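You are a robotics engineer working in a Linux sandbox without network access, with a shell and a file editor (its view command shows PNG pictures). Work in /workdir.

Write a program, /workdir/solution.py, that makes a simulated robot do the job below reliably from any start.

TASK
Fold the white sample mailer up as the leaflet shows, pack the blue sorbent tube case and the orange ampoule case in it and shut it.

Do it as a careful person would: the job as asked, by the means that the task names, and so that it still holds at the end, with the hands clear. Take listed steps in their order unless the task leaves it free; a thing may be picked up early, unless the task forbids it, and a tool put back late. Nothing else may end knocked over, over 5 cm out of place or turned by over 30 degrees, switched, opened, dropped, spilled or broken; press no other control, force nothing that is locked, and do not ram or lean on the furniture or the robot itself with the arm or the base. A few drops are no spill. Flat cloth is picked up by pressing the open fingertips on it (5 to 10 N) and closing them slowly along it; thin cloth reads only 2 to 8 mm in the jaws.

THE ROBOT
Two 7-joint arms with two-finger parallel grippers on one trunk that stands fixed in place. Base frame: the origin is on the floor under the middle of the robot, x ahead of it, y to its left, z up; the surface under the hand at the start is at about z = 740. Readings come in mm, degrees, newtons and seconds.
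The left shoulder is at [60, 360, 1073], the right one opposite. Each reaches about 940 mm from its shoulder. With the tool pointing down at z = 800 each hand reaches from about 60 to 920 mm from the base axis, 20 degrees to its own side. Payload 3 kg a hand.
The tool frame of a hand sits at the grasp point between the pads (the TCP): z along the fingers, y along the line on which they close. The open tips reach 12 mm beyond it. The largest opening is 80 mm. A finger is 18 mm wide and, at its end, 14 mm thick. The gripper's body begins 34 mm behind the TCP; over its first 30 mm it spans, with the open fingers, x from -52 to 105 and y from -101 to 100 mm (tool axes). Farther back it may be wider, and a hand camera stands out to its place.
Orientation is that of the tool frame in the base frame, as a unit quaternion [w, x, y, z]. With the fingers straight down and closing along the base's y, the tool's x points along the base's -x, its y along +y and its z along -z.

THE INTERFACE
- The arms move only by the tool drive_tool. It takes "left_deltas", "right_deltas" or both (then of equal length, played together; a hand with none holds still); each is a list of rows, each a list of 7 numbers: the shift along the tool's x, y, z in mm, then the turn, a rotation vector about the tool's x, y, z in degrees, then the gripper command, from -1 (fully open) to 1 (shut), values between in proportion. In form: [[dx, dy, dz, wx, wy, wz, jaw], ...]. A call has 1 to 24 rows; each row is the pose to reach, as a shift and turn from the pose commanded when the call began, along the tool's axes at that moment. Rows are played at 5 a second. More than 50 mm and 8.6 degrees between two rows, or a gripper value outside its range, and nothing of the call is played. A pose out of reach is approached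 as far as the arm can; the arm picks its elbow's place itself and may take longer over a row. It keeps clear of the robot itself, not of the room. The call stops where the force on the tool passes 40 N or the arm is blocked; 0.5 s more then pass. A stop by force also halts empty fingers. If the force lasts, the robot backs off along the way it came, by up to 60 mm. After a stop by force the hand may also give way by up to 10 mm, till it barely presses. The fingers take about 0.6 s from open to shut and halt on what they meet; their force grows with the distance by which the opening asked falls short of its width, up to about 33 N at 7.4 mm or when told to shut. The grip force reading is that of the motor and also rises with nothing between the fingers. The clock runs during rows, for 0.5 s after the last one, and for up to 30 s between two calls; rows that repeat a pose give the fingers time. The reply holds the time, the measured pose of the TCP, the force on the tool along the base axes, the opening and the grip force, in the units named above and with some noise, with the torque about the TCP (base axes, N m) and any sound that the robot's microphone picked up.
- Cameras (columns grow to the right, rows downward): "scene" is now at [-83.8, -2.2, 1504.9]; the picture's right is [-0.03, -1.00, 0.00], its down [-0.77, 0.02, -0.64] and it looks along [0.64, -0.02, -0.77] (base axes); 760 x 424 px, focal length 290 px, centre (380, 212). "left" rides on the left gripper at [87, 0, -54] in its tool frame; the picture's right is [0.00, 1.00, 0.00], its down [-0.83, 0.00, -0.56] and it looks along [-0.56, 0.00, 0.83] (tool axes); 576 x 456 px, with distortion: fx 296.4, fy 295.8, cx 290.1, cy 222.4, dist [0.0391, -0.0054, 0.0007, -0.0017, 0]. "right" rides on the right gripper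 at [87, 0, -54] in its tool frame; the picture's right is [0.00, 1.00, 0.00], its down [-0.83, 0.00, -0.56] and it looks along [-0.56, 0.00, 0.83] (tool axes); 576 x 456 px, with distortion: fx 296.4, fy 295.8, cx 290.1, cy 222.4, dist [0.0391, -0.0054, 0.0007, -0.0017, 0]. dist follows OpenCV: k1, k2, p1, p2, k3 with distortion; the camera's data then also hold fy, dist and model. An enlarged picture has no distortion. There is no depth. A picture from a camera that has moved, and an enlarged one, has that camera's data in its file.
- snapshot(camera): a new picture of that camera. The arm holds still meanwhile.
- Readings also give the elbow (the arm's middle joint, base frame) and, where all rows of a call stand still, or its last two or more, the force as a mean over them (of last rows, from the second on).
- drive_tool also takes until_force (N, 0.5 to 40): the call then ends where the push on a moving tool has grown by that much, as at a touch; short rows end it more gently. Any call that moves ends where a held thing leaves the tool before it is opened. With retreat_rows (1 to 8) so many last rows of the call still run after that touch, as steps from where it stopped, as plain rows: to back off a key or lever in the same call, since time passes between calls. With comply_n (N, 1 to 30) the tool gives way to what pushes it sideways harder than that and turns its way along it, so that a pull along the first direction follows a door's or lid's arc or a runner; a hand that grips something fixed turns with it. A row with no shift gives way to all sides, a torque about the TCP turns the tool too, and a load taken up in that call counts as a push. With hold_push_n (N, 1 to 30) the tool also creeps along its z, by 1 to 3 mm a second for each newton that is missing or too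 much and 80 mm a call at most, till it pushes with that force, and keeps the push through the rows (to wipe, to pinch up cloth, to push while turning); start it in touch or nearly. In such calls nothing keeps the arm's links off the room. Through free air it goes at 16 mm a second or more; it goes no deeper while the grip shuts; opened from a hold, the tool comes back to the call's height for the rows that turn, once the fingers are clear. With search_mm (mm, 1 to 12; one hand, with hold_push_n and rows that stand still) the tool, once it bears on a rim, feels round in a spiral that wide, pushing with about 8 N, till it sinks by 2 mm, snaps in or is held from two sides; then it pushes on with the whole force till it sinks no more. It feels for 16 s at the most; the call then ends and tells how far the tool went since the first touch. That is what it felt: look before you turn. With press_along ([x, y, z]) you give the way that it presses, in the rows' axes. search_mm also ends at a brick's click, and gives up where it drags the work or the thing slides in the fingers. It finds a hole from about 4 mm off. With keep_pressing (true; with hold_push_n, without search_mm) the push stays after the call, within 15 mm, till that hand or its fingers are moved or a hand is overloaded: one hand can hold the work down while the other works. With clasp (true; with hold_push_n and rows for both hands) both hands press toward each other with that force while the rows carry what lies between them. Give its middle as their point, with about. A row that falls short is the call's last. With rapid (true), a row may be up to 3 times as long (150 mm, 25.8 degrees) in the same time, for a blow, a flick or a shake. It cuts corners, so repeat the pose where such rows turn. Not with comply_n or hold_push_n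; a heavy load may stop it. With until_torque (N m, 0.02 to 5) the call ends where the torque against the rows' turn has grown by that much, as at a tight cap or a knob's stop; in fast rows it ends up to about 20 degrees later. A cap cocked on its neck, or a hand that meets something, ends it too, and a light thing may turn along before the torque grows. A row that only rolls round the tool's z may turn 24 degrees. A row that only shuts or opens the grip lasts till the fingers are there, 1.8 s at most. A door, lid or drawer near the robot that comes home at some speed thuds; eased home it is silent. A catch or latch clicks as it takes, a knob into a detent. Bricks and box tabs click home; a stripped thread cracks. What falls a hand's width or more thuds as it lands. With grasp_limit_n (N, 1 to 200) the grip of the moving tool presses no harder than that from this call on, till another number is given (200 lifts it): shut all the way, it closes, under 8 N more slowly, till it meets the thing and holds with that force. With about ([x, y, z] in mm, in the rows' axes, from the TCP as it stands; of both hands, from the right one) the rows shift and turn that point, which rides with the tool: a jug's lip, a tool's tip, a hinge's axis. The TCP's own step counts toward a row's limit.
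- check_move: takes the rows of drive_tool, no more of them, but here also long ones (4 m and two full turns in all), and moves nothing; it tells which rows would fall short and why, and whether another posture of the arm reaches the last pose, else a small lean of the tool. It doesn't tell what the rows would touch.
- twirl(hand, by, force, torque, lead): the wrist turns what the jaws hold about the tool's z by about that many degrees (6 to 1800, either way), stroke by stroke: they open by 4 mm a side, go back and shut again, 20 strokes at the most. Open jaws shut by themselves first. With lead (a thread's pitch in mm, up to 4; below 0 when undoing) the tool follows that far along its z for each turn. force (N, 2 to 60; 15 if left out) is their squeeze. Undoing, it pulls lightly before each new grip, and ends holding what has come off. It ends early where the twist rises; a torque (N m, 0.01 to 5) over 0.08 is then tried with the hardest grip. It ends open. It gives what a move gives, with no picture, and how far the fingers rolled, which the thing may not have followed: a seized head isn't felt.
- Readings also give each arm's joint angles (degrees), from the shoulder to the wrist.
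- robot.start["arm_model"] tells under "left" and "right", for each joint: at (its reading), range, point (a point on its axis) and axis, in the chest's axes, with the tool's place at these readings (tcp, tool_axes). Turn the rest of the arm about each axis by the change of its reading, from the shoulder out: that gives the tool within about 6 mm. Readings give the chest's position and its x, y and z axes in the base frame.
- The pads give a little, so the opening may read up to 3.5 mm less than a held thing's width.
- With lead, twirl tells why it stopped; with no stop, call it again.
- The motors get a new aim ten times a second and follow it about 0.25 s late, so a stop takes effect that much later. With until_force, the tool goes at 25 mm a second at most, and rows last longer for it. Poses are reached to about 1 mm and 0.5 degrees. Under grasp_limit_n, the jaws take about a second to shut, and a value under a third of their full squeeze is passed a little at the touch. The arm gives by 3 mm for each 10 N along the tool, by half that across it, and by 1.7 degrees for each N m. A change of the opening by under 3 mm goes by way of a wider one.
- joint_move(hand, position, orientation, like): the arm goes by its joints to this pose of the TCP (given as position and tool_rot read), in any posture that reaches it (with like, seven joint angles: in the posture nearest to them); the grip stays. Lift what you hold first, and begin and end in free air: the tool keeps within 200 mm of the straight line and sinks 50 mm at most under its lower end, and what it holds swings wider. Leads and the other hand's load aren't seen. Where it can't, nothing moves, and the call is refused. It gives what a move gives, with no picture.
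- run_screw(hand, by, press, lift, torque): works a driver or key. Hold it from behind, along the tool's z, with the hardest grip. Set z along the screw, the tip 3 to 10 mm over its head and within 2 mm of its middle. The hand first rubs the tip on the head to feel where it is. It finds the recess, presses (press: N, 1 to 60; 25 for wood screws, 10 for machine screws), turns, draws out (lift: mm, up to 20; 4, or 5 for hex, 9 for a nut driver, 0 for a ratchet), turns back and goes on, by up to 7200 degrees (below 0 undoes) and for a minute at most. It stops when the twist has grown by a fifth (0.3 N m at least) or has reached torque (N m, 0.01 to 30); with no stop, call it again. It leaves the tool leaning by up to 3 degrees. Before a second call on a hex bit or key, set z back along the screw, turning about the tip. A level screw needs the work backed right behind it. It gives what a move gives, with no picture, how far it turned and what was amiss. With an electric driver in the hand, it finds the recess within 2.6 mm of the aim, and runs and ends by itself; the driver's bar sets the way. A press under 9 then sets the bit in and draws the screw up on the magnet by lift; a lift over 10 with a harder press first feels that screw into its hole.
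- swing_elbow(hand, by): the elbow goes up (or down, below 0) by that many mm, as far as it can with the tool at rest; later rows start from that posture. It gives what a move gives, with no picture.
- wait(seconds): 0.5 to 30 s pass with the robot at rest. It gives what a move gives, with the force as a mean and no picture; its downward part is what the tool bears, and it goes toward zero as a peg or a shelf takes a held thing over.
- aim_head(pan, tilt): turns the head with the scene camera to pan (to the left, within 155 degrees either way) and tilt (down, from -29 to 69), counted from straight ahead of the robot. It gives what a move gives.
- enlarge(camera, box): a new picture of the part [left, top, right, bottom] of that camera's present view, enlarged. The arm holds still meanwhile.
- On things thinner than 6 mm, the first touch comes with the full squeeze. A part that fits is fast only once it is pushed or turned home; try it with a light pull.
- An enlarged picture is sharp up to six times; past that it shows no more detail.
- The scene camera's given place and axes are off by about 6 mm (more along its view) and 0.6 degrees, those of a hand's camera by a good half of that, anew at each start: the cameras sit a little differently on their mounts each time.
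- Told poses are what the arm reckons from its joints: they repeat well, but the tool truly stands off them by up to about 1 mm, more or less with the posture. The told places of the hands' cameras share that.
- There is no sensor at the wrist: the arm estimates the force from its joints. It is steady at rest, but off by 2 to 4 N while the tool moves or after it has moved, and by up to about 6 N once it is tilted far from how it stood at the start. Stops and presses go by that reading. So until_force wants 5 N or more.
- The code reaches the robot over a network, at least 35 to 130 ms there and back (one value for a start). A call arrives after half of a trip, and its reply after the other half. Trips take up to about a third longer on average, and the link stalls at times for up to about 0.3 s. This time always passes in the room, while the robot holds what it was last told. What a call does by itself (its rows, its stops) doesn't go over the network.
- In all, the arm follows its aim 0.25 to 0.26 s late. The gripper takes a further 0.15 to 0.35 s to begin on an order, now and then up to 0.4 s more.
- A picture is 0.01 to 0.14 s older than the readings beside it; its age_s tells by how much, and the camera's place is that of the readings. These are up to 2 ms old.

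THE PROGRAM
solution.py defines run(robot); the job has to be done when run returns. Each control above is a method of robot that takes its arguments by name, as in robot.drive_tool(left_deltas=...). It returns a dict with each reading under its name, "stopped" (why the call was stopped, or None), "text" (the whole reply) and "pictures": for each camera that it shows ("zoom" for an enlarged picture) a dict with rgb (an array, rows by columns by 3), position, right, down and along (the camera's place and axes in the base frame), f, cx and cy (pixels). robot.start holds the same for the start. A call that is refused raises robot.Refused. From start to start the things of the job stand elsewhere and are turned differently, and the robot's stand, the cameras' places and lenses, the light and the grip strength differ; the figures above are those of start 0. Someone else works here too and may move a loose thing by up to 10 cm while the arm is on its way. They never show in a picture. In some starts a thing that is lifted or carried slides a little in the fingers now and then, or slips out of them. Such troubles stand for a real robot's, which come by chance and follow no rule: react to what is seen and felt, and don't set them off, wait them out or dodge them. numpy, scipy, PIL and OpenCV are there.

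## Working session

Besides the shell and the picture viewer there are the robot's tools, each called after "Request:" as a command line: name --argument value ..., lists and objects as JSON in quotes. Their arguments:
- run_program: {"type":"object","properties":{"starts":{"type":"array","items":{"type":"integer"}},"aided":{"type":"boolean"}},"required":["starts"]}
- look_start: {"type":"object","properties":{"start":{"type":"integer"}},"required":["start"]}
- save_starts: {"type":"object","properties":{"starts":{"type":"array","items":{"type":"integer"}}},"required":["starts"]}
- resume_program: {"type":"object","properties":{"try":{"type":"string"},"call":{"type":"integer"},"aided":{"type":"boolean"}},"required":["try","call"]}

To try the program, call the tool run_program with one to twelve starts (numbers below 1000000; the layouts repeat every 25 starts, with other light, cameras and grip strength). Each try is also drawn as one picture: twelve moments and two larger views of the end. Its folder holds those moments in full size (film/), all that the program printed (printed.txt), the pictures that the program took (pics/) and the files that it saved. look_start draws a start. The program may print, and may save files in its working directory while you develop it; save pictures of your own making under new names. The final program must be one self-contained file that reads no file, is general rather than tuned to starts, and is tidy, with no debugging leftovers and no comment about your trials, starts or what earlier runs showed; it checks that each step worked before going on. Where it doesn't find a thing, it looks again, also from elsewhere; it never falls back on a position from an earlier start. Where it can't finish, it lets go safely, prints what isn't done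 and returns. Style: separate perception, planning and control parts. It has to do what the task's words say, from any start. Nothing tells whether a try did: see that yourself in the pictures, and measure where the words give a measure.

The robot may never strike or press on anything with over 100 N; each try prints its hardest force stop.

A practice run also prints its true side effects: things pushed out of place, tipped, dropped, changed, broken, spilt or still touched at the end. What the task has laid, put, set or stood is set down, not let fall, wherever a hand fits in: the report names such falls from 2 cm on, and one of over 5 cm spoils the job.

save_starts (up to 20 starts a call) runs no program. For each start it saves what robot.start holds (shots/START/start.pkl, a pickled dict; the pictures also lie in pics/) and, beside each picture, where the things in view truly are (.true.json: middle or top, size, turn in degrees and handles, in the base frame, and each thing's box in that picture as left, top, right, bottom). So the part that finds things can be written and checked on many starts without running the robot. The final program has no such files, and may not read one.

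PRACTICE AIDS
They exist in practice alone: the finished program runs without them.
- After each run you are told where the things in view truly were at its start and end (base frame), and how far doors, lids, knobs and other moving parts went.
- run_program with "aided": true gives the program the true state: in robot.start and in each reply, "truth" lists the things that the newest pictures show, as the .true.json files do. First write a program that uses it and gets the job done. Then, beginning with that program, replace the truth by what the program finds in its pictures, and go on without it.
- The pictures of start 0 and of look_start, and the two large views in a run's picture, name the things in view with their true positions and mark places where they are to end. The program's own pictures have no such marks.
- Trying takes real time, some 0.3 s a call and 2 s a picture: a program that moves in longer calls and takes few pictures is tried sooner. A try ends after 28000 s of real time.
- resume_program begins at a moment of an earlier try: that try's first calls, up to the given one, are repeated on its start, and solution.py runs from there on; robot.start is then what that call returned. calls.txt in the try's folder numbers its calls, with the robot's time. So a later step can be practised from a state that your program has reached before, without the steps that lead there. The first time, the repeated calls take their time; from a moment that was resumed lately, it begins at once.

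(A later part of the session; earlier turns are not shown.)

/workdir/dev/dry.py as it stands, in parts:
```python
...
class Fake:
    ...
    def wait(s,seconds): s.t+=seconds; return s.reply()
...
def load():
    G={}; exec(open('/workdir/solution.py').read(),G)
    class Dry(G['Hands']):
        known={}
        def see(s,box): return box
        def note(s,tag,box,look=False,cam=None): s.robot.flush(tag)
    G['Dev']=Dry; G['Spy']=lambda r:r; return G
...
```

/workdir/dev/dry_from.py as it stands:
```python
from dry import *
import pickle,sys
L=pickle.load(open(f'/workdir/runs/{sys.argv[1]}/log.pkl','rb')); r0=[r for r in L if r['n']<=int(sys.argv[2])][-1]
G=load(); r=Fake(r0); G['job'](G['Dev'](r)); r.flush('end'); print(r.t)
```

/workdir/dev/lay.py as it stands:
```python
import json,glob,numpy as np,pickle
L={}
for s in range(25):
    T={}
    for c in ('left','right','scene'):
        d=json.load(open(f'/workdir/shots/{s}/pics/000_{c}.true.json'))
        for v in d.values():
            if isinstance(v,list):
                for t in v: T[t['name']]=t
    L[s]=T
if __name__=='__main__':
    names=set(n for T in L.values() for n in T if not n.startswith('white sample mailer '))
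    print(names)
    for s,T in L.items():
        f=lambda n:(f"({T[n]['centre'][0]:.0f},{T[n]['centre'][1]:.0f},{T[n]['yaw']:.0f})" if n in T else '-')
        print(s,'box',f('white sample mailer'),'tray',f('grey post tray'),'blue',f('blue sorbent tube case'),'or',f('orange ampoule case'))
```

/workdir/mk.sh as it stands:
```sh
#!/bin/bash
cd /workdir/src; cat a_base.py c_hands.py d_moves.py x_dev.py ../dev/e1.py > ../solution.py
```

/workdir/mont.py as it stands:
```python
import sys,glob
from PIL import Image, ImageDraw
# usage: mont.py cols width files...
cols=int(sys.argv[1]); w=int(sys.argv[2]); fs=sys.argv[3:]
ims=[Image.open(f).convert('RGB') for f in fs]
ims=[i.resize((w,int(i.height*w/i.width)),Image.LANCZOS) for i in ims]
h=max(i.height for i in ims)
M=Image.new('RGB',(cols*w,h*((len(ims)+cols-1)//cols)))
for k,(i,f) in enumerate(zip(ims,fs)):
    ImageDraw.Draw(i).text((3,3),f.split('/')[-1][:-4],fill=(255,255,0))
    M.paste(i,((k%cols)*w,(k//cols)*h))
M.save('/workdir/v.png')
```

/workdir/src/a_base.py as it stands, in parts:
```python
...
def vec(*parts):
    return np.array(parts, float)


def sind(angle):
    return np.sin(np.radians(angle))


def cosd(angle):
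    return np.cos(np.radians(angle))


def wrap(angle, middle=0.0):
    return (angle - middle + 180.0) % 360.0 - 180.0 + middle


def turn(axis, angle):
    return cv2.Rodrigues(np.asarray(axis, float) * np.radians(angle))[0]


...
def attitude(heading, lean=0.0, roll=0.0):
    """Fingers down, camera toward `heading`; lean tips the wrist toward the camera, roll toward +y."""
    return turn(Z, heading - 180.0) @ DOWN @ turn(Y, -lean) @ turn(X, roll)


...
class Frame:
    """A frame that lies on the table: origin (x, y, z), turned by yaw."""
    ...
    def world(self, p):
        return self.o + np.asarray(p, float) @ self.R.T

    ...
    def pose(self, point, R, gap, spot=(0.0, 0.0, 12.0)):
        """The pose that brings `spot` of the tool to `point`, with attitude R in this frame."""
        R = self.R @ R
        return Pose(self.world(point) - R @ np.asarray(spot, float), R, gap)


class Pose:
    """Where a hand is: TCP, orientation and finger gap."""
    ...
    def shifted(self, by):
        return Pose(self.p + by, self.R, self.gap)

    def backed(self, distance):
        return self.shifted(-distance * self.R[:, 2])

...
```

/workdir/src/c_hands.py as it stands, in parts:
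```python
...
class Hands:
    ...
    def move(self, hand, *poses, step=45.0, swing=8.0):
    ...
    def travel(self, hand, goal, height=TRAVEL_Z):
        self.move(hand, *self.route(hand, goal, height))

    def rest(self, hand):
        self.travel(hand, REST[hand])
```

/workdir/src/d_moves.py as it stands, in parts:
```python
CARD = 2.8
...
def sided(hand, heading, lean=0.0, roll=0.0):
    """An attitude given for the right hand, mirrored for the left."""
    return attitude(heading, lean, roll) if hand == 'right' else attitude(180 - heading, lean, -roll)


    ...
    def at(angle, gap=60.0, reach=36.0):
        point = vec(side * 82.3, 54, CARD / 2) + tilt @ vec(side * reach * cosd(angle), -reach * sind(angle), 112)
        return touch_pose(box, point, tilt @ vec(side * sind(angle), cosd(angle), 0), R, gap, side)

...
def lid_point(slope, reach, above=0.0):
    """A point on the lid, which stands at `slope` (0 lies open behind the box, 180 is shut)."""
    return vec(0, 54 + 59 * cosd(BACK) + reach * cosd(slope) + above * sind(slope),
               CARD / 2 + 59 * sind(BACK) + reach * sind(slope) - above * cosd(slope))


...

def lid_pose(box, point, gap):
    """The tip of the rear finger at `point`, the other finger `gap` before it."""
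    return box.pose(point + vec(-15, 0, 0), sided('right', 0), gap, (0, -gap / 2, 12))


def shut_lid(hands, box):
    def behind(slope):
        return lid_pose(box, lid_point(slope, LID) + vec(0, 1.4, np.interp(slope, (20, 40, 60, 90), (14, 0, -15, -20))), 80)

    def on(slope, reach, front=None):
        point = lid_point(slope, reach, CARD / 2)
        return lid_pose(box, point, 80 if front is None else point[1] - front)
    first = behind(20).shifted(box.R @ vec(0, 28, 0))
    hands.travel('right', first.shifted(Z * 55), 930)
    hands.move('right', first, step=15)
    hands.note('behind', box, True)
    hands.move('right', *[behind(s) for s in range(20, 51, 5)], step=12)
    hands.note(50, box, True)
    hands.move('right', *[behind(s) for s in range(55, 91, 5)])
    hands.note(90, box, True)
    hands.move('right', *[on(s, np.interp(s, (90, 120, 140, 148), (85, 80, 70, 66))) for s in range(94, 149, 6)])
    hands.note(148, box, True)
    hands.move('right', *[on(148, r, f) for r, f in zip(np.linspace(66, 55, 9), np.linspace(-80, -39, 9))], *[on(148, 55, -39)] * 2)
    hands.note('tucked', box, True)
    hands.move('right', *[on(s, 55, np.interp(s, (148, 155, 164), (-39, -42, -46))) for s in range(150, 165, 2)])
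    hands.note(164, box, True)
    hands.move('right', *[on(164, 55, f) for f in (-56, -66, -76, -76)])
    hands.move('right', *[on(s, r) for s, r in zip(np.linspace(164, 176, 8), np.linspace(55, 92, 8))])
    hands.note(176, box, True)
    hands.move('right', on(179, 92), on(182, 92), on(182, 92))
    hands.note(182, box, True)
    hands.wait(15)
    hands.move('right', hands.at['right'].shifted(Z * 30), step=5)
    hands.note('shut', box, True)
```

Request:
resume_program --try "040_start0" --call 286 --aided true

```text
start 0: the program ran to its end; ended at 562 s after 40 calls; force stops 1, the hardest at 40 N; side effects: sample mailer flap is still touched; sample mailer left side is still touched; picture: runs/041_start0/film.png
truly, at the start (base frame, mm): white sample mailer middle [546.0, -134.0, 741.0], turned -93.0 degrees; blue sorbent tube case middle [584.0, 268.0, 752.0], turned 52.0 degrees; white sample mailer inside top [550.0, -134.0, 743.0], turned -93.0 degrees; orange ampoule case middle [650.0, 215.0, 752.0], turned 52.0 degrees; grey post tray middle [617.0, 242.0, 744.0], turned 52.0 degrees; white sample mailer right back ear middle [621.0, -252.0, 741.0], turned to 0.0 degrees (shut 90.0, open 0.0); white sample mailer right outer wall middle [538.0, -257.0, 741.0], turned to -0.0 degrees (shut 90.0, open 0.0); white sample mailer right wall top middle [536.0, -290.0, 741.0], turned to 0.0 degrees (shut 90.0, open 0.0); white sample mailer right lid wing middle [705.0, -247.0, 741.0], turned to 0.0 degrees (shut 90.0, open 0.0); white sample mailer right inner wall middle [534.0, -322.0, 741.0], turned to 0.0 degrees (shut 90.0, open 0.0); white sample mailer back wall middle [629.0, -139.0, 741.0], turned to -0.0 degrees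 (shut 90.0, open 0.0); white sample mailer left inner wall middle [557.0, 54.0, 741.0], turned to 0.0 degrees (shut 90.0, open 0.0); white sample mailer right front ear middle [457.0, -242.0, 741.0], turned to -0.0 degrees (shut 90.0, open 0.0); white sample mailer lid middle [711.0, -144.0, 741.0], turned to -0.0 degrees (shut 90.0, open 0.0); white sample mailer left wall top middle [555.0, 22.0, 741.0], turned to 0.0 degrees (shut 90.0, open 0.0); white sample mailer front wall middle [462.0, -129.0, 741.0], turned to 0.0 degrees (shut 90.0, open 0.0)
truly, at the end (base frame, mm): white sample mailer middle [589.0, -111.0, 741.0], turned -90.0 degrees; blue sorbent tube case middle [595.0, -110.0, 751.0], turned -91.0 degrees; white sample mailer inside top [593.0, -111.0, 743.0], turned -90.0 degrees; orange ampoule case middle [592.0, -112.0, 767.0], turned -90.0 degrees; white sample mailer left wall top middle [589.0, -22.0, 801.0], turned to 86.9 degrees (shut 90.0, open 0.0); white sample mailer left outer wall middle [589.0, -18.0, 771.0], turned to 90.4 degrees (shut 90.0, open 0.0); white sample mailer left inner wall middle [589.0, -25.0, 772.0], turned to 92.4 degrees (shut 90.0, open 0.0); white sample mailer tuck flap middle [619.0, -111.0, 900.0], turned to 101.8 degrees (shut 90.0, open 0.0); white sample mailer left front ear middle [558.0, -21.0, 771.0], turned to 90.0 degrees (shut 90.0, open 0.0); white sample mailer left lid wing middle [622.0, -33.0, 854.0], turned to 99.0 degrees (shut 90.0, open 0.0); white sample mailer lid middle [644.0, -111.0, 853.0], turned to -3.0 degrees (shut 90.0, open 0.0); white sample mailer right lid wing middle [622.0, -190.0, 854.0], turned to 98.8 degrees (shut 90.0, open 0.0); white sample mailer back wall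 middle [643.0, -111.0, 771.0], turned to 91.3 degrees (shut 90.0, open 0.0); white sample mailer front wall middle [534.0, -111.0, 771.0], turned to 87.6 degrees (shut 90.0, open 0.0); white sample mailer right wall top middle [589.0, -201.0, 801.0], turned to 88.3 degrees (shut 90.0, open 0.0); white sample mailer right inner wall middle [589.0, -198.0, 772.0], turned to 91.0 degrees (shut 90.0, open 0.0)
truly, parts that move: white sample mailer right back ear turns from 90 (shut) to 0 (open) degrees: 0 at the start, 0 to 90.1 on the way, 89.5 at the end; white sample mailer right outer wall turns from 90 (shut) to 0 (open) degrees: -0 at the start, -0 to 90.4 on the way, 89.5 at the end; white sample mailer right wall top turns from 90 (shut) to 0 (open) degrees: 0 at the start, 0 to 88.4 on the way, 88.3 at the end; white sample mailer right lid wing turns from 90 (shut) to 0 (open) degrees: 0 at the start, 0 to 98.8 on the way, 98.8 at the end; white sample mailer right inner wall turns from 90 (shut) to 0 (open) degrees: 0 at the start, 0 to 101.1 on the way, 91 at the end; white sample mailer back wall turns from 90 (shut) to 0 (open) degrees: -0 at the start, -0 to 91.3 on the way, 91.3 at the end; white sample mailer left inner wall turns from 90 (shut) to 0 (open) degrees: 0 at the start, 0 to 92.4 on the way, 92.4 at the end; white sample mailer right front ear turns from 90 (shut) to 0 (open) degrees: -0 at the start, -0 to 90.1 on the way, 89.4 at the end
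0 lt=87 li=92 ro=90 rt=88 ri=91 ?lw,rw
[9] picked t=510 l:e[0.1 0.7 0.3] F[0.5 1.8 0.6] g45.4
[12] in t=519 l:e[ 0.5 -0.3 -0.2] F[ 0.3  0.4 -0.8] g45.4
      box [ 0.4 -1. ] 0.0 z0 tilt0 F=88 B=89 L=-69 T=68 lfe=89 rfe=89 lbe=90 rbe=90 lo=90 lt=87 li=92 ro=90 rt=88 rw=99 ?ri,lw
[14] let go t=521 l:e[ 0.6 -0.4 -0.1] F[0.5 0.2 0.1] g54.5
      box [ 0.4 -1. ] 0.0 z0 tilt0 F=88 B=89 L=-69 T=68 lfe=89 rfe=89 lbe=90 rbe=90 lo=90 lt=87 li=92 ro=90 rt=88 rw=99 ?ri,lw
[20] picked t=532 l:e[ 0.3 -0.   0.8] F[-0.1  0.3 -0.6] g43.1
[23] in t=540 l:e[ 0.4 -0.2  0.4] F[-0.5  2.4  1.5] g43.1
      box [ 0.4 -1. ] 0.0 z0 tilt0 F=88 B=89 L=-69 lfe=89 rfe=89 lbe=90 rbe=90 lo=90 lt=87 li=92 ro=90 rt=88 rw=99 ?T,ri,lw
[25] let go t=542 l:e[ 0.5 -0.4 -0.8] F[-0.6  1.3 -0.9] g52.1
      box [ 0.4 -1. ] 0.0 z0 tilt0 F=88 B=89 L=-69 lfe=89 rfe=89 lbe=90 rbe=90 lo=90 lt=87 li=92 ro=90 rt=88 rw=99 ?T,ri,lw
[27] packed t=544 l:e[ 0.6 -0.6 -0.1] F[-1.5  2.   0. ] g52.1
      box [ 0.4 -1. ] 0.0 z0 tilt0 F=88 B=89 L=-69 lbe=90 rbe=90 lo=90 lt=87 li=92 ro=90 rt=88 ri=91 rw=99 ?T,lfe,rfe,lw
[30] press t=549 l:e[-0.4  0.3  5.1] F[-3.6 -1.8 13.7] g64.3
      box [ 1. -1.] 0.0 z0 tilt0 F=88 B=89 L=-69 T=68 lfe=90 lbe=90 lo=90 lt=87 li=92 rt=88 ri=91 lw=99 ?rfe,rbe,ro,rw
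[33] behind t=556 l:e[-0.4  0.5  4.9] F[-3.7 -0.1 13.6] g64.3 r:e[0.1 0.3 3.1] F[0.1 0.5 0.7] g80.0
      box [ 1. -1.] 0.0 z0 tilt0 F=88 B=89 L=-69 T=68 lfe=90 lbe=90 rbe=90 lo=90 lt=87 li=92 lw=99 rw=99 ?rfe,ro,rt,ri
[35] 50 t=558 l:e[-0.4  0.5  4.9] F[-3.1  1.1 12.4] g64.3 r:e[0.2 0.5 3.7] F[0.2 3.4 2.8] g80.0
      box [ 1. -1.] 0.0 z0 tilt0 F=88 B=89 L=-54 T=97 lfe=90 lbe=90 lo=90 lt=87 li=92 rt=88 lw=99 rw=99 ?rfe,rbe,ro,ri
[37] 90 t=560 l:e[-0.5  0.4  4.8] F[-3.1  2.  11.1] g64.3 r:e[ 0.1  3.8 12. ] F[ 1.1  5.7 18. ] g80.0
      box [ 1. -1.] 0.0 z0 tilt0 F=88 B=91 L=-19 T=116 lfe=90 lbe=90 lo=90 lt=87 li=92 rt=88 lw=99 rw=99 ?rfe,rbe,ro,ri
   > 39 stopped in row 6 (right hand): the force on the tool passed its limit at 40 N (the readings are from after the stop); the commanded pose is now the measured one
TROUBLE the right arm was stopped (stopped in row 6 (right hand): the force on the tool passed its limit at 40 N (the readings are from after the stop); the commanded pose is now the measured one)
[39] trouble t=562 l:e[-1.4  0.9  4.6] F[-2.7 -0.1  4. ] g64.2 r:e[0. 0. 0.] F[ 2.2 -0.6  9. ] g80.0
      box [ 1. -1.] 0.0 z0 tilt0 F=88 B=91 L=-3 T=102 lfe=90 lbe=90 lo=90 lt=87 li=92 rt=88 lw=99 rw=99 ?rfe,rbe,ro,ri
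```

```bash
cd /workdir && R=$(ls -d runs/* | tail -1); cut -c1-230 $R/printed.txt | head -50
```

```text
[4] carried t=503 l:e[ 0.5 -0.7 -0.3] F[0.6 1.  0.3] g30.4
      box [ 0.4 -1. ] 0.0 z0 tilt0 F=88 B=89 L=-69 T=68 lfe=89 rfe=89 lbe=90 rbe=90 lo=90 lt=87 li=92 ro=90 rt=88 ri=91 ?lw,rw
[9] picked t=510 l:e[0.1 0.7 0.3] F[0.5 1.8 0.6] g45.4
[12] in t=519 l:e[ 0.5 -0.3 -0.2] F[ 0.3  0.4 -0.8] g45.4
      box [ 0.4 -1. ] 0.0 z0 tilt0 F=88 B=89 L=-69 T=68 lfe=89 rfe=89 lbe=90 rbe=90 lo=90 lt=87 li=92 ro=90 rt=88 rw=99 ?ri,lw
[14] let go t=521 l:e[ 0.6 -0.4 -0.1] F[0.5 0.2 0.1] g54.5
      box [ 0.4 -1. ] 0.0 z0 tilt0 F=88 B=89 L=-69 T=68 lfe=89 rfe=89 lbe=90 rbe=90 lo=90 lt=87 li=92 ro=90 rt=88 rw=99 ?ri,lw
[20] picked t=532 l:e[ 0.3 -0.   0.8] F[-0.1  0.3 -0.6] g43.1
[23] in t=540 l:e[ 0.4 -0.2  0.4] F[-0.5  2.4  1.5] g43.1
      box [ 0.4 -1. ] 0.0 z0 tilt0 F=88 B=89 L=-69 lfe=89 rfe=89 lbe=90 rbe=90 lo=90 lt=87 li=92 ro=90 rt=88 rw=99 ?T,ri,lw
[25] let go t=542 l:e[ 0.5 -0.4 -0.8] F[-0.6  1.3 -0.9] g52.1
      box [ 0.4 -1. ] 0.0 z0 tilt0 F=88 B=89 L=-69 lfe=89 rfe=89 lbe=90 rbe=90 lo=90 lt=87 li=92 ro=90 rt=88 rw=99 ?T,ri,lw
[27] packed t=544 l:e[ 0.6 -0.6 -0.1] F[-1.5  2.   0. ] g52.1
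      box [ 0.4 -1. ] 0.0 z0 tilt0 F=88 B=89 L=-69 lbe=90 rbe=90 lo=90 lt=87 li=92 ro=90 rt=88 ri=91 rw=99 ?T,lfe,rfe,lw
[30] press t=549 l:e[-0.4  0.3  5.1] F[-3.6 -1.8 13.7] g64.3
      box [ 1. -1.] 0.0 z0 tilt0 F=88 B=89 L=-69 T=68 lfe=90 lbe=90 lo=90 lt=87 li=92 rt=88 ri=91 lw=99 ?rfe,rbe,ro,rw
[33] behind t=556 l:e[-0.4  0.5  4.9] F[-3.7 -0.1 13.6] g64.3 r:e[0.1 0.3 3.1] F[0.1 0.5 0.7] g80.0
      box [ 1. -1.] 0.0 z0 tilt0 F=88 B=89 L=-69 T=68 lfe=90 lbe=90 rbe=90 lo=90 lt=87 li=92 lw=99 rw=99 ?rfe,ro,rt,ri
[35] 50 t=558 l:e[-0.4  0.5  4.9] F[-3.1  1.1 12.4] g64.3 r:e[0.2 0.5 3.7] F[0.2 3.4 2.8] g80.0
      box [ 1. -1.] 0.0 z0 tilt0 F=88 B=89 L=-54 T=97 lfe=90 lbe=90 lo=90 lt=87 li=92 rt=88 lw=99 rw=99 ?rfe,rbe,ro,ri
[37] 90 t=560 l:e[-0.5  0.4  4.8] F[-3.1  2.  11.1] g64.3 r:e[ 0.1  3.8 12. ] F[ 1.1  5.7 18. ] g80.0
      box [ 1. -1.] 0.0 z0 tilt0 F=88 B=91 L=-19 T=116 lfe=90 lbe=90 lo=90 lt=87 li=92 rt=88 lw=99 rw=99 ?rfe,rbe,ro,ri
   > 39 stopped in row 6 (right hand): the force on the tool passed its limit at 40 N (the readings are from after the stop); the commanded pose is now the measured one
TROUBLE the right arm was stopped (stopped in row 6 (right hand): the force on the tool passed its limit at 40 N (the readings are from after the stop); the commanded pose is now the measured one)
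[39] trouble t=562 l:e[-1.4  0.9  4.6] F[-2.7 -0.1  4. ] g64.2 r:e[0. 0. 0.] F[ 2.2 -0.6  9. ] g80.0
      box [ 1. -1.] 0.0 z0 tilt0 F=88 B=91 L=-3 T=102 lfe=90 lbe=90 lo=90 lt=87 li=92 rt=88 lw=99 rw=99 ?rfe,rbe,ro,ri
```

```bash
cd /workdir && python3 - <<'E'
s=open('src/d_moves.py').read()
i=s.index("def lid_pose(box, point, gap):")
j=s.index("    hands.note(148, box, True)")
s=s[:i]+'''def lid_pose(box, slope, reach, front=None, u=15.0, lean=0.0):
    """The rear fingertip on the back of the lid; the other finger wide open, or at v = `front`."""
    point = lid_point(slope, reach, CARD / 2) + vec(u, 0, 0)
    gap = 80.0 if front is None else point[1] - front
    return box.pose(point, turn(X, min(slope - 90, 0)) @ sided('right', 0, lean), gap, (0, -gap / 2, 12))


def shut_lid(hands, box):
    def on(slope, reach, front=None):
        return lid_pose(box, slope, reach, front)
    first = lid_pose(box, 12, 85, None, 62, 85)
    out = box.R @ vec(1, 0, 0)
    hands.travel('right', lid_pose(box, 90, 85, None, 140, 40), 930)
    hands.move('right', *[lid_pose(box, s, 85, None, 125, np.interp(s, (40, 90), (85, 40))) for s in range(84, 11, -6)])
    hands.move('right', first, step=15)
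    hands.note('behind', box, True)
    hands.move('right', *[lid_pose(box, s, 85, None, 62, np.interp(s, (40, 96), (85, 10))) for s in range(16, 53, 4)])
    hands.note(52, box, True)
    hands.move('right', *[lid_pose(box, s, 85, None, 62, np.interp(s, (40, 96), (85, 10))) for s in range(56, 97, 4)])
    hands.note(96, box, True)
    hands.move('right', *[lid_pose(box, s, np.interp(s, (96, 120, 140, 148), (85, 80, 70, 66)), None,
                                   np.interp(s, (100, 132), (62, 15))) for s in range(100, 149, 4)])
'''+s[j:]
open('src/d_moves.py','w').write(s)
E
cat > dev/e1.py <<'E'
def job(H):
    H.B=P=Frame(590,-110,-90)
    A=H.robot.ang=dict(F=88,B=88,rbe=90,lbe=90,rfe=90,lfe=90,lo=90,lt=90,li=90,ro=90,rt=90,ri=90,lw=99,rw=99,L=-68,T=69);H.robot.B=P
    H.at['left']=H.at['left'].shifted(P.R@vec(0.4,0,-5.1)); H.at['left'].gap=64
    shut_lid(H,P)
    H.move('left',H.at['left'].backed(30),step=8)
    H.rest('right'); H.rest('left'); H.wait(10)
    H.note('end',P,True)
E
./mk.sh; python3 dev/dry_from.py 041_start0 29; sed -n '312,318p' runs/041_start0/calls.txt; head -2 runs/041_start0/calls.txt; tail -14 runs/041_start0/calls.txt
```

```text
52 #4 t=14 r:card=3(f-2-L #4.2)
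68.9
312 542.5 s enlarge
313 544.1 s drive_tool
314 544.2 s enlarge
315 546.9 s drive_tool
316 548.9 s drive_tool
317 549.0 s enlarge
318 553.9 s drive_tool
1 1.6 s drive_tool
2 5.6 s drive_tool
313 544.1 s drive_tool
314 544.2 s enlarge
315 546.9 s drive_tool
316 548.9 s drive_tool
317 549.0 s enlarge
318 553.9 s drive_tool
319 555.5 s drive_tool
320 555.6 s enlarge
321 558.0 s drive_tool
322 558.1 s enlarge
323 560.3 s drive_tool
324 560.4 s enlarge
325 562.1 s drive_tool
326 562.2 s enlarge
```

Request:
resume_program --try "041_start0" --call 316 --aided true

```text
start 0: the program ran to its end; ended at 619 s after 28 calls; force stops 0; side effects: none; picture: runs/042_start0/film.png
truly, at the start (base frame, mm): white sample mailer middle [546.0, -134.0, 741.0], turned -93.0 degrees; blue sorbent tube case middle [584.0, 268.0, 752.0], turned 52.0 degrees; white sample mailer inside top [550.0, -134.0, 743.0], turned -93.0 degrees; orange ampoule case middle [650.0, 215.0, 752.0], turned 52.0 degrees; grey post tray middle [617.0, 242.0, 744.0], turned 52.0 degrees; white sample mailer right back ear middle [621.0, -252.0, 741.0], turned to 0.0 degrees (shut 90.0, open 0.0); white sample mailer right outer wall middle [538.0, -257.0, 741.0], turned to -0.0 degrees (shut 90.0, open 0.0); white sample mailer right wall top middle [536.0, -290.0, 741.0], turned to 0.0 degrees (shut 90.0, open 0.0); white sample mailer right lid wing middle [705.0, -247.0, 741.0], turned to 0.0 degrees (shut 90.0, open 0.0); white sample mailer right inner wall middle [534.0, -322.0, 741.0], turned to 0.0 degrees (shut 90.0, open 0.0); white sample mailer back wall middle [629.0, -139.0, 741.0], turned to -0.0 degrees (shut 90.0, open 0.0); white sample mailer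 left inner wall middle [557.0, 54.0, 741.0], turned to 0.0 degrees (shut 90.0, open 0.0); white sample mailer right front ear middle [457.0, -242.0, 741.0], turned to -0.0 degrees (shut 90.0, open 0.0); white sample mailer lid middle [711.0, -144.0, 741.0], turned to -0.0 degrees (shut 90.0, open 0.0); white sample mailer left wall top middle [555.0, 22.0, 741.0], turned to 0.0 degrees (shut 90.0, open 0.0); white sample mailer front wall middle [462.0, -129.0, 741.0], turned to 0.0 degrees (shut 90.0, open 0.0)
truly, at the end (base frame, mm): white sample mailer middle [569.0, -120.0, 741.0], turned -102.0 degrees; white sample mailer inside top [573.0, -121.0, 743.0], turned -102.0 degrees; grey post tray middle [617.0, 242.0, 744.0], turned 52.0 degrees; white sample mailer right wall top middle [551.0, -209.0, 801.0], turned to 88.2 degrees (shut 90.0, open 0.0); white sample mailer right front ear middle [520.0, -202.0, 771.0], turned to 89.4 degrees (shut 90.0, open 0.0); white sample mailer right outer wall middle [550.0, -212.0, 771.0], turned to 89.5 degrees (shut 90.0, open 0.0); white sample mailer right inner wall middle [551.0, -205.0, 772.0], turned to 91.1 degrees (shut 90.0, open 0.0); white sample mailer right lid wing middle [553.0, -197.0, 779.0], turned to 98.7 degrees (shut 90.0, open 0.0)
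truly, parts that move: white sample mailer right back ear turns from 90 (shut) to 0 (open) degrees: 0 at the start, 0 to 89.5 on the way, 89.5 at the end; white sample mailer right outer wall turns from 90 (shut) to 0 (open) degrees: -0 at the start, -0 to 89.5 on the way, 89.5 at the end; white sample mailer right wall top turns from 90 (shut) to 0 (open) degrees: 0 at the start, 0 to 88.4 on the way, 88.2 at the end; white sample mailer right lid wing turns from 90 (shut) to 0 (open) degrees: 0 at the start, 0 to 98.8 on the way, 98.7 at the end; white sample mailer right inner wall turns from 90 (shut) to 0 (open) degrees: 0 at the start, 0 to 91.1 on the way, 91.1 at the end; white sample mailer back wall turns from 90 (shut) to 0 (open) degrees: -0 at the start, -0 to 91.3 on the way, 91.3 at the end; white sample mailer left inner wall turns from 90 (shut) to 0 (open) degrees: 0 at the start, 0 to 92.5 on the way, 92.5 at the end; white sample mailer right front ear turns from 90 (shut) to 0 (open) degrees: -0 at the start, -0 to 89.4 on the way, 89.4 at the end
[3] behind t=560 l:e[-0.4  0.3  4.9] F[-3.7  0.9 12.6] g64.3 r:e[-0.2  0.9  1.8] F[ 1.6  2.  -4.8] g80.0
      box [ 1.  -0.8] 0.0 z0 tilt0 F=88 B=89 L=-69 T=68 lfe=90 lbe=90 rbe=90 lo=90 lt=87 li=92 lw=99 rw=99 ?rfe,ro,rt,ri
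[6] 52 t=563 l:e[-0.5  0.3  4.8] F[-2.4  1.6 12.4] g64.3 r:e[0.4 0.8 1.9] F[ 1.9  3.  -3.9] g80.0
      box [ 1.  -0.8] 0.0 z0 tilt0 F=88 B=89 L=-38 T=68 lfe=90 lbe=90 lo=90 lt=87 li=92 rt=88 lw=99 rw=99 ?rfe,rbe,ro,ri
[8] 96 t=566 l:e[-0.5  0.4  4.6] F[-4.3  1.2  9.7] g64.2 r:e[0.1 1.7 2.1] F[-0.6  0.4  1.2] g80.0
      box [ 1.5 -0.8] 0.0 z0 tilt0 F=88 B=89 L=4 T=68 lfe=90 lbe=90 lo=90 lt=87 li=92 rt=88 lw=99 rw=99 ?rfe,rbe,ro,ri
[10] 148 t=569 l:e[-0.6  0.5  4.4] F[-5.2  0.3 11.2] g64.2 r:e[-0.7  1.1  2.9] F[0.  0.7 2.3] g80.0
      box [ 1.6 -0.9] -0.5 z0 tilt0 F=88 L=55 T=68 lfe=90 lbe=90 lo=90 lt=87 li=92 rt=88 ri=91 lw=99 rw=99 ?B,rfe,rbe,ro
[12] tucked t=572 l:e[-0.5  0.4  4.2] F[-3.8  1.4  9.9] g64.1 r:e[-0.5  0.   2.2] F[ 0.5 -3.2  3. ] g50.4
      box [ 2.3 -1. ] -0.5 z0 tilt0 F=88 B=90 L=54 T=116 lfe=90 lbe=90 lo=90 lt=87 li=92 rt=88 lw=99 rw=99 ?rfe,rbe,ro,ri
[14] 164 t=574 l:e[-0.4  0.4  4.2] F[-3.7  1.7  9.1] g64.1 r:e[-0.5  1.1  5.5] F[ 0.5 -4.5  8. ] g50.7
      box [ 2.3 -1. ] -0.5 z0 tilt0 F=88 B=90 L=65 T=113 lfe=90 lbe=90 lo=90 lt=87 li=92 rt=88 lw=99 rw=99 ?rfe,rbe,ro,ri
[17] 176 t=578 l:e[0.1 0.1 2.7] F[-0.4 -0.5  8.9] g64.3 r:e[-0.8  0.6  3. ] F[-0.9  3.2  1.7] g80.0
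      box [ 10.  -20.9] -11.6 z0 tilt0 F=87 L=80 T=97 lfe=90 lbe=90 lo=90 lt=87 li=92 rt=88 ri=91 lw=99 rw=99 ?B,rfe,rbe,ro
[19] 182 t=579 l:e[0.1 0.1 2.7] F[-1.3 -0.3  9. ] g64.2 r:e[-1.   0.9  3. ] F[0.2 0.7 3.7] g79.9
      box [ 10.  -20.9] -11.6 z0 tilt0 F=87 L=89 T=90 lfe=90 rfe=89 lbe=90 lo=90 lt=87 li=92 rt=88 lw=99 rw=99 ?B,rbe,ro,ri
[22] shut t=597 l:e[0.1 0.2 2.7] F[-2.4  1.1  8.6] g64.1 r:e[-0.6  0.7  2. ] F[2.1 0.1 0.4] g80.0
      box [ 10.  -20.9] -11.6 z0 tilt0 F=87 L=89 T=90 lfe=90 lbe=90 lo=90 lt=87 li=92 rt=88 ri=91 lw=99 rw=99 ?B,rfe,rbe,ro
[27] end t=619 
      box [ 10.4 -21.1] -11.6 z0 tilt0 rfe=89 rbe=90 ro=90 rt=88 ri=91 rw=99 ?F,B,L,T,lfe,lbe,lo,lt,li,lw
```

```bash
cd /workdir && R=$(ls -d runs/* | tail -1); cut -c1-130 $R/printed.txt | head -12;  python3 mont.py 3 500 $(ls $R/pics/*.png | tail -9)
```

```text
[3] behind t=560 l:e[-0.4  0.3  4.9] F[-3.7  0.9 12.6] g64.3 r:e[-0.2  0.9  1.8] F[ 1.6  2.  -4.8] g80.0
      box [ 1.  -0.8] 0.0 z0 tilt0 F=88 B=89 L=-69 T=68 lfe=90 lbe=90 rbe=90 lo=90 lt=87 li=92 lw=99 rw=99 ?rfe,ro,rt,ri
[6] 52 t=563 l:e[-0.5  0.3  4.8] F[-2.4  1.6 12.4] g64.3 r:e[0.4 0.8 1.9] F[ 1.9  3.  -3.9] g80.0
      box [ 1.  -0.8] 0.0 z0 tilt0 F=88 B=89 L=-38 T=68 lfe=90 lbe=90 lo=90 lt=87 li=92 rt=88 lw=99 rw=99 ?rfe,rbe,ro,ri
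[8] 96 t=566 l:e[-0.5  0.4  4.6] F[-4.3  1.2  9.7] g64.2 r:e[0.1 1.7 2.1] F[-0.6  0.4  1.2] g80.0
      box [ 1.5 -0.8] 0.0 z0 tilt0 F=88 B=89 L=4 T=68 lfe=90 lbe=90 lo=90 lt=87 li=92 rt=88 lw=99 rw=99 ?rfe,rbe,ro,ri
[10] 148 t=569 l:e[-0.6  0.5  4.4] F[-5.2  0.3 11.2] g64.2 r:e[-0.7  1.1  2.9] F[0.  0.7 2.3] g80.0
      box [ 1.6 -0.9] -0.5 z0 tilt0 F=88 L=55 T=68 lfe=90 lbe=90 lo=90 lt=87 li=92 rt=88 ri=91 lw=99 rw=99 ?B,rfe,rbe,ro
[12] tucked t=572 l:e[-0.5  0.4  4.2] F[-3.8  1.4  9.9] g64.1 r:e[-0.5  0.   2.2] F[ 0.5 -3.2  3. ] g50.4
      box [ 2.3 -1. ] -0.5 z0 tilt0 F=88 B=90 L=54 T=116 lfe=90 lbe=90 lo=90 lt=87 li=92 rt=88 lw=99 rw=99 ?rfe,rbe,ro,ri
[14] 164 t=574 l:e[-0.4  0.4  4.2] F[-3.7  1.7  9.1] g64.1 r:e[-0.5  1.1  5.5] F[ 0.5 -4.5  8. ] g50.7
      box [ 2.3 -1. ] -0.5 z0 tilt0 F=88 B=90 L=65 T=113 lfe=90 lbe=90 lo=90 lt=87 li=92 rt=88 lw=99 rw=99 ?rfe,rbe,ro,ri
```

View /workdir/v.png

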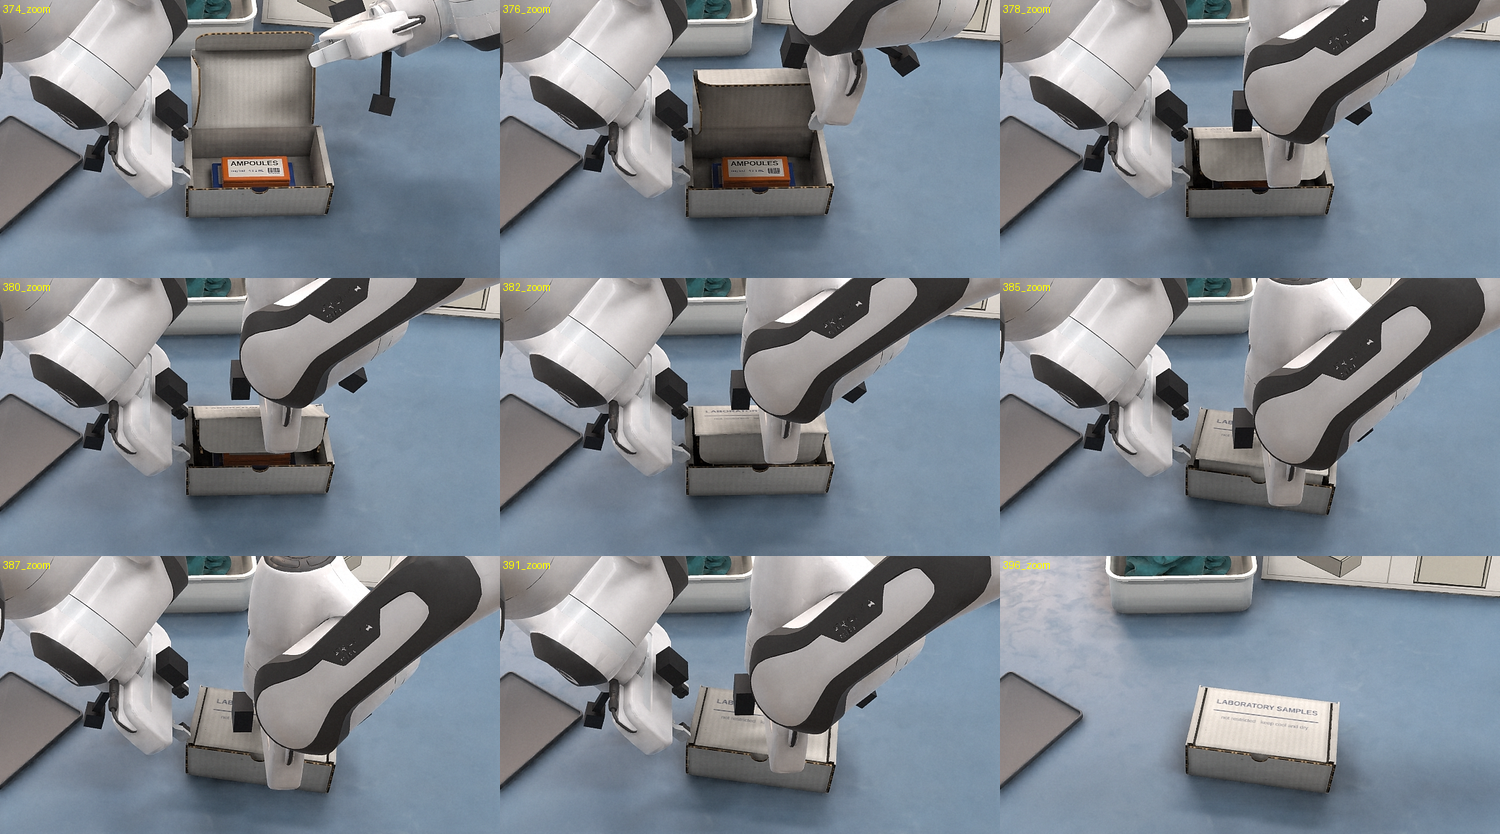

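```bash
cd /workdir && cp -r src src_mech0 && python3 - <<'E'
import sys,pickle; sys.path.insert(0,'dev')
from lay import *
for s,T in L.items():
    m=T['white sample mailer']; S=pickle.load(open(f'shots/{s}/start.pkl','rb'))
    t=T.get('grey post tray',{}); b=T.get('blue sorbent tube case',{}); o=T.get('orange ampoule case',{})
    print(s,m['centre'],m['size'],m['yaw'],t.get('centre'),t.get('yaw'),b.get('size'),o.get('size'),S['head pan, tilt'],np.round(S['chest position']),np.round(S['left_position']),np.round(S['right_position']))
print({k:(v if k!='rgb' else v.shape) for k,v in S['pictures']['right'].items()})
E
cat > dev/e1.py <<'E'
def job(H):
    import pickle
    R=H.robot; out={}
    def keep(tag,r):
        out[tag]=dict(pic=list(r['pictures'].values())[0],truth=r.get('truth'))
    R.aim_head(pan=-8,tilt=48)
    H.rest('left'); H.rest('right')
    r=R.snapshot(camera='scene'); keep('scene',r)
    c=r['pictures']['scene']; T={t['name']:t for t in r['truth']}; m=T['white sample mailer']
    B=Frame(m['centre'][0],m['centre'][1],m['yaw'])
    def around(P):
        d=np.array(P)-c['position']; z=d@c['along']; x,y=c['cx']+c['f']*(d@c['right'])/z,c['cy']+c['f']*(d@c['down'])/z
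        return [int(max(0,x.min())),int(max(0,y.min())),int(min(759,x.max()+1)),int(min(423,y.max()+1))]
    keep('over',R.enlarge(camera='scene',box=around([(x,y,740) for x in(280,1100) for y in(-680,420)])))
    mid=B.world((0,50,0))
    keep('zoom',R.enlarge(camera='scene',box=around([mid+vec(cosd(a),sind(a),0)*260 for a in range(0,360,20)])))
    for k,h in enumerate((150,235,320)):
        H.travel('right',Pose(mid+vec(60*cosd(h),60*sind(h),250),attitude(h,-12),80),950)
        H.move('right',H.at['right'],H.at['right'])
        keep(f'r{k}',R.enlarge(camera='right',box=[0,0,576,456]))
    H.rest('right')
    b=T.get('blue sorbent tube case')
    if b:
        H.travel('left',Pose(vec(*b['centre'])+Z*90,attitude(wrap(b['yaw']*2,360)/2),70),950)
        keep('l',R.enlarge(camera='left',box=[0,0,576,456]))
    pickle.dump(out,open('data.pkl','wb'))
E
./mk.sh
```

```text
0 [546.0, -134.0, 741.0] [186.0, 108.0, 3.0] -93.0 [617.0, 242.0, 744.0] 52.0 [112.0, 46.0, 16.0] [90.0, 44.0, 16.0] [-1.5, 50.5] [   0.   -0. 1073.] [515. 270. 989.] [ 602. -243. 1049.]
1 [599.0, -113.0, 741.0] [186.0, 108.0, 3.0] -38.0 None None [112.0, 46.0, 16.0] [90.0, 44.0, 16.0] [6.2, 46.5] [  -0.   -0. 1073.] [506. 242. 976.] [ 647. -179. 1007.]
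2 [743.0, -148.0, 741.0] [186.0, 108.0, 3.0] 135.0 [814.0, 172.0, 744.0] -109.0 [112.0, 46.0, 16.0] [90.0, 44.0, 16.0] [-2.3, 42.0] [  -0.    0. 1073.] [ 579.  200. 1067.] [ 506. -208. 1027.]
3 [459.0, -218.0, 741.0] [186.0, 108.0, 3.0] -77.0 [659.0, 171.0, 744.0] 58.0 [112.0, 46.0, 16.0] [90.0, 44.0, 16.0] [3.7, 51.4] [   0.    0. 1073.] [ 574.  210. 1045.] [ 511. -345. 1028.]
4 [624.0, -329.0, 741.0] [186.0, 108.0, 3.0] -76.0 [736.0, 143.0, 744.0] -60.0 [112.0, 46.0, 16.0] [90.0, 44.0, 16.0] [-6.5, 44.5] [  -0.    0. 1073.] [ 604.  105. 1028.] [ 571. -398.  977.]
5 [583.0, -155.0, 741.0] [186.0, 108.0, 3.0] -101.0 [647.0, 203.0, 744.0] -141.0 [112.0, 46.0, 16.0] [90.0, 44.0, 16.0] [7.1, 49.3] [   0.    0. 1073.] [ 487.  212. 1046.] [ 591. -296. 1025.]
6 [611.0, -169.0, 741.0] [186.0, 108.0, 3.0] -94.0 [614.0, 146.0, 744.0] -2.0 [112.0, 46.0, 16.0] [90.0, 44.0, 16.0] [-0.3, 47.9] [   0.   -0. 1073.] [550. 153. 999.] [ 605. -275. 1078.]
7 [647.0, -219.0, 741.0] [186.0, 108.0, 3.0] -127.0 [812.0, 106.0, 744.0] -101.0 [112.0, 46.0, 16.0] [90.0, 44.0, 16.0] [-7.4, 43.8] [  -0.    0. 1073.] [ 634.  204. 1015.] [ 495. -332.  993.]
8 [468.0, -181.0, 741.0] [186.0, 108.0, 3.0] -79.0 [626.0, 123.0, 744.0] -132.0 [112.0, 46.0, 16.0] [90.0, 44.0, 16.0] [0.5, 50.6] [  -0.    0. 1073.] [ 628.  209. 1070.] [ 504. -326.  988.]
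9 [589.0, -195.0, 741.0] [186.0, 108.0, 3.0] -106.0 [602.0, 108.0, 744.0] -73.0 [112.0, 46.0, 16.0] [90.0, 44.0, 16.0] [-12.2, 50.3] [   0.    0. 1073.] [ 561.  165. 1028.] [ 459. -238. 1048.]
10 [654.0, -156.0, 741.0] [186.0, 108.0, 3.0] 167.0 None None [112.0, 46.0, 16.0] [90.0, 44.0, 16.0] [3.8, 46.3] [   0.   -0. 1073.] [ 601.  170. 1076.] [ 594. -222.  973.]
11 [608.0, -311.0, 741.0] [186.0, 108.0, 3.0] -167.0 [575.0, -12.0, 744.0] -43.0 [112.0, 46.0, 16.0] [90.0, 44.0, 16.0] [-15.7, 47.4] [  -0.   -0. 1073.] [ 678.  127. 1021.] [ 404. -328.  994.]
12 [565.0, -275.0, 741.0] [186.0, 108.0, 3.0] -46.0 [532.0, 117.0, 744.0] 150.0 [112.0, 46.0, 16.0] [90.0, 44.0, 16.0] [-11.4, 50.9] [  -0.   -0. 1073.] [ 594.  127. 1078.] [ 545. -402.  990.]
13 [537.0, -208.0, 741.0] [186.0, 108.0, 3.0] -105.0 [794.0, 176.0, 744.0] -98.0 [112.0, 46.0, 16.0] [90.0, 44.0, 16.0] [1.4, 47.4] [  -0.   -0. 1073.] [ 568.  219. 1004.] [ 471. -255. 1035.]
14 [552.0, -309.0, 741.0] [186.0, 108.0, 3.0] -110.0 None None [112.0, 46.0, 16.0] [90.0, 44.0, 16.0] [-3.5, 48.1] [   0.    0. 1073.] [425. 568. 981.] [ 540. -387.  980.]
15 [525.0, -219.0, 741.0] [186.0, 108.0, 3.0] -87.0 [673.0, 113.0, 744.0] -98.0 [112.0, 46.0, 16.0] [90.0, 44.0, 16.0] [-24.2, 40.9] [   0.    0. 1073.] [ 620.  227. 1030.] [ 559. -303. 1030.]
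16 [607.0, -187.0, 741.0] [186.0, 108.0, 3.0] 161.0 [646.0, 86.0, 744.0] -83.0 [112.0, 46.0, 16.0] [90.0, 44.0, 16.0] [-8.3, 46.9] [  -0.   -0. 1073.] [ 500.  194. 1012.] [ 459. -320.  993.]
17 [765.0, -27.0, 741.0] [186.0, 108.0, 3.0] 90.0 [615.0, 252.0, 744.0] -8.0 [112.0, 46.0, 16.0] [90.0, 44.0, 16.0] [10.8, 45.3] [  -0.   -0. 1073.] [ 507.  324. 1008.] [ 488. -175.  993.]
18 [619.0, -254.0, 741.0] [186.0, 108.0, 3.0] -34.0 [720.0, 191.0, 744.0] -34.0 [112.0, 46.0, 16.0] [90.0, 44.0, 16.0] [1.1, 47.9] [   0.    0. 1073.] [ 595.  118. 1041.] [ 502. -228. 1058.]
19 [693.0, -111.0, 741.0] [186.0, 108.0, 3.0] 126.0 [632.0, 190.0, 744.0] 166.0 [112.0, 46.0, 16.0] [90.0, 44.0, 16.0] [1.7, 46.0] [  -0.    0. 1073.] [581. 251. 976.] [ 535. -255. 1069.]
20 [624.0, -288.0, 741.0] [186.0, 108.0, 3.0] -122.0 [676.0, 112.0, 744.0] 48.0 [112.0, 46.0, 16.0] [90.0, 44.0, 16.0] [-12.8, 47.7] [  -0.   -0. 1073.] [ 560.  103. 1035.] [ 436. -306. 1062.]
21 [697.0, -268.0, 741.0] [186.0, 108.0, 3.0] 148.0 [769.0, 86.0, 744.0] -114.0 [112.0, 46.0, 16.0] [90.0, 44.0, 16.0] [-11.0, 44.5] [   0.   -0. 1073.] [ 634.  190. 1036.] [ 568. -396.  993.]
22 [621.0, -141.0, 741.0] [186.0, 108.0, 3.0] -175.0 [664.0, 109.0, 744.0] 173.0 [112.0, 46.0, 16.0] [90.0, 44.0, 16.0] [5.5, 49.1] [  -0.    0. 1073.] [ 555.  141. 1006.] [ 566. -237. 1068.]
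23 [501.0, -98.0, 741.0] [186.0, 108.0, 3.0] -86.0 [512.0, 236.0, 744.0] -80.0 [112.0, 46.0, 16.0] [90.0, 44.0, 16.0] [-2.3, 52.3] [  -0.    0. 1073.] [ 582.  235. 1073.] [ 609. -232. 1039.]
24 [602.0, -186.0, 741.0] [186.0, 108.0, 3.0] -57.0 [663.0, 170.0, 744.0] 152.0 [112.0, 46.0, 16.0] [90.0, 44.0, 16.0] [-3.5, 48.0] [   0.   -0. 1073.] [ 648.  250. 1035.] [ 569. -272.  982.]
{'position': array([ 482.6, -272.3, 1033.8]), 'right': array([-0.0029,  1.    ,  0.0014]), 'down': array([0.8264, 0.0017, 0.5631]), 'along': array([ 0.5631,  0.0028, -0.8264]), 'f': 296.4, 'cx': 290.1, 'cy': 222.4, 'fy': 295.8, 'dist': array([ 0.0391, -0.0054,  0.0007, -0.0017,  0.    ]), 'model': 'radial', 'age_s': 0.039, 'rgb': (456, 576, 3)}
```

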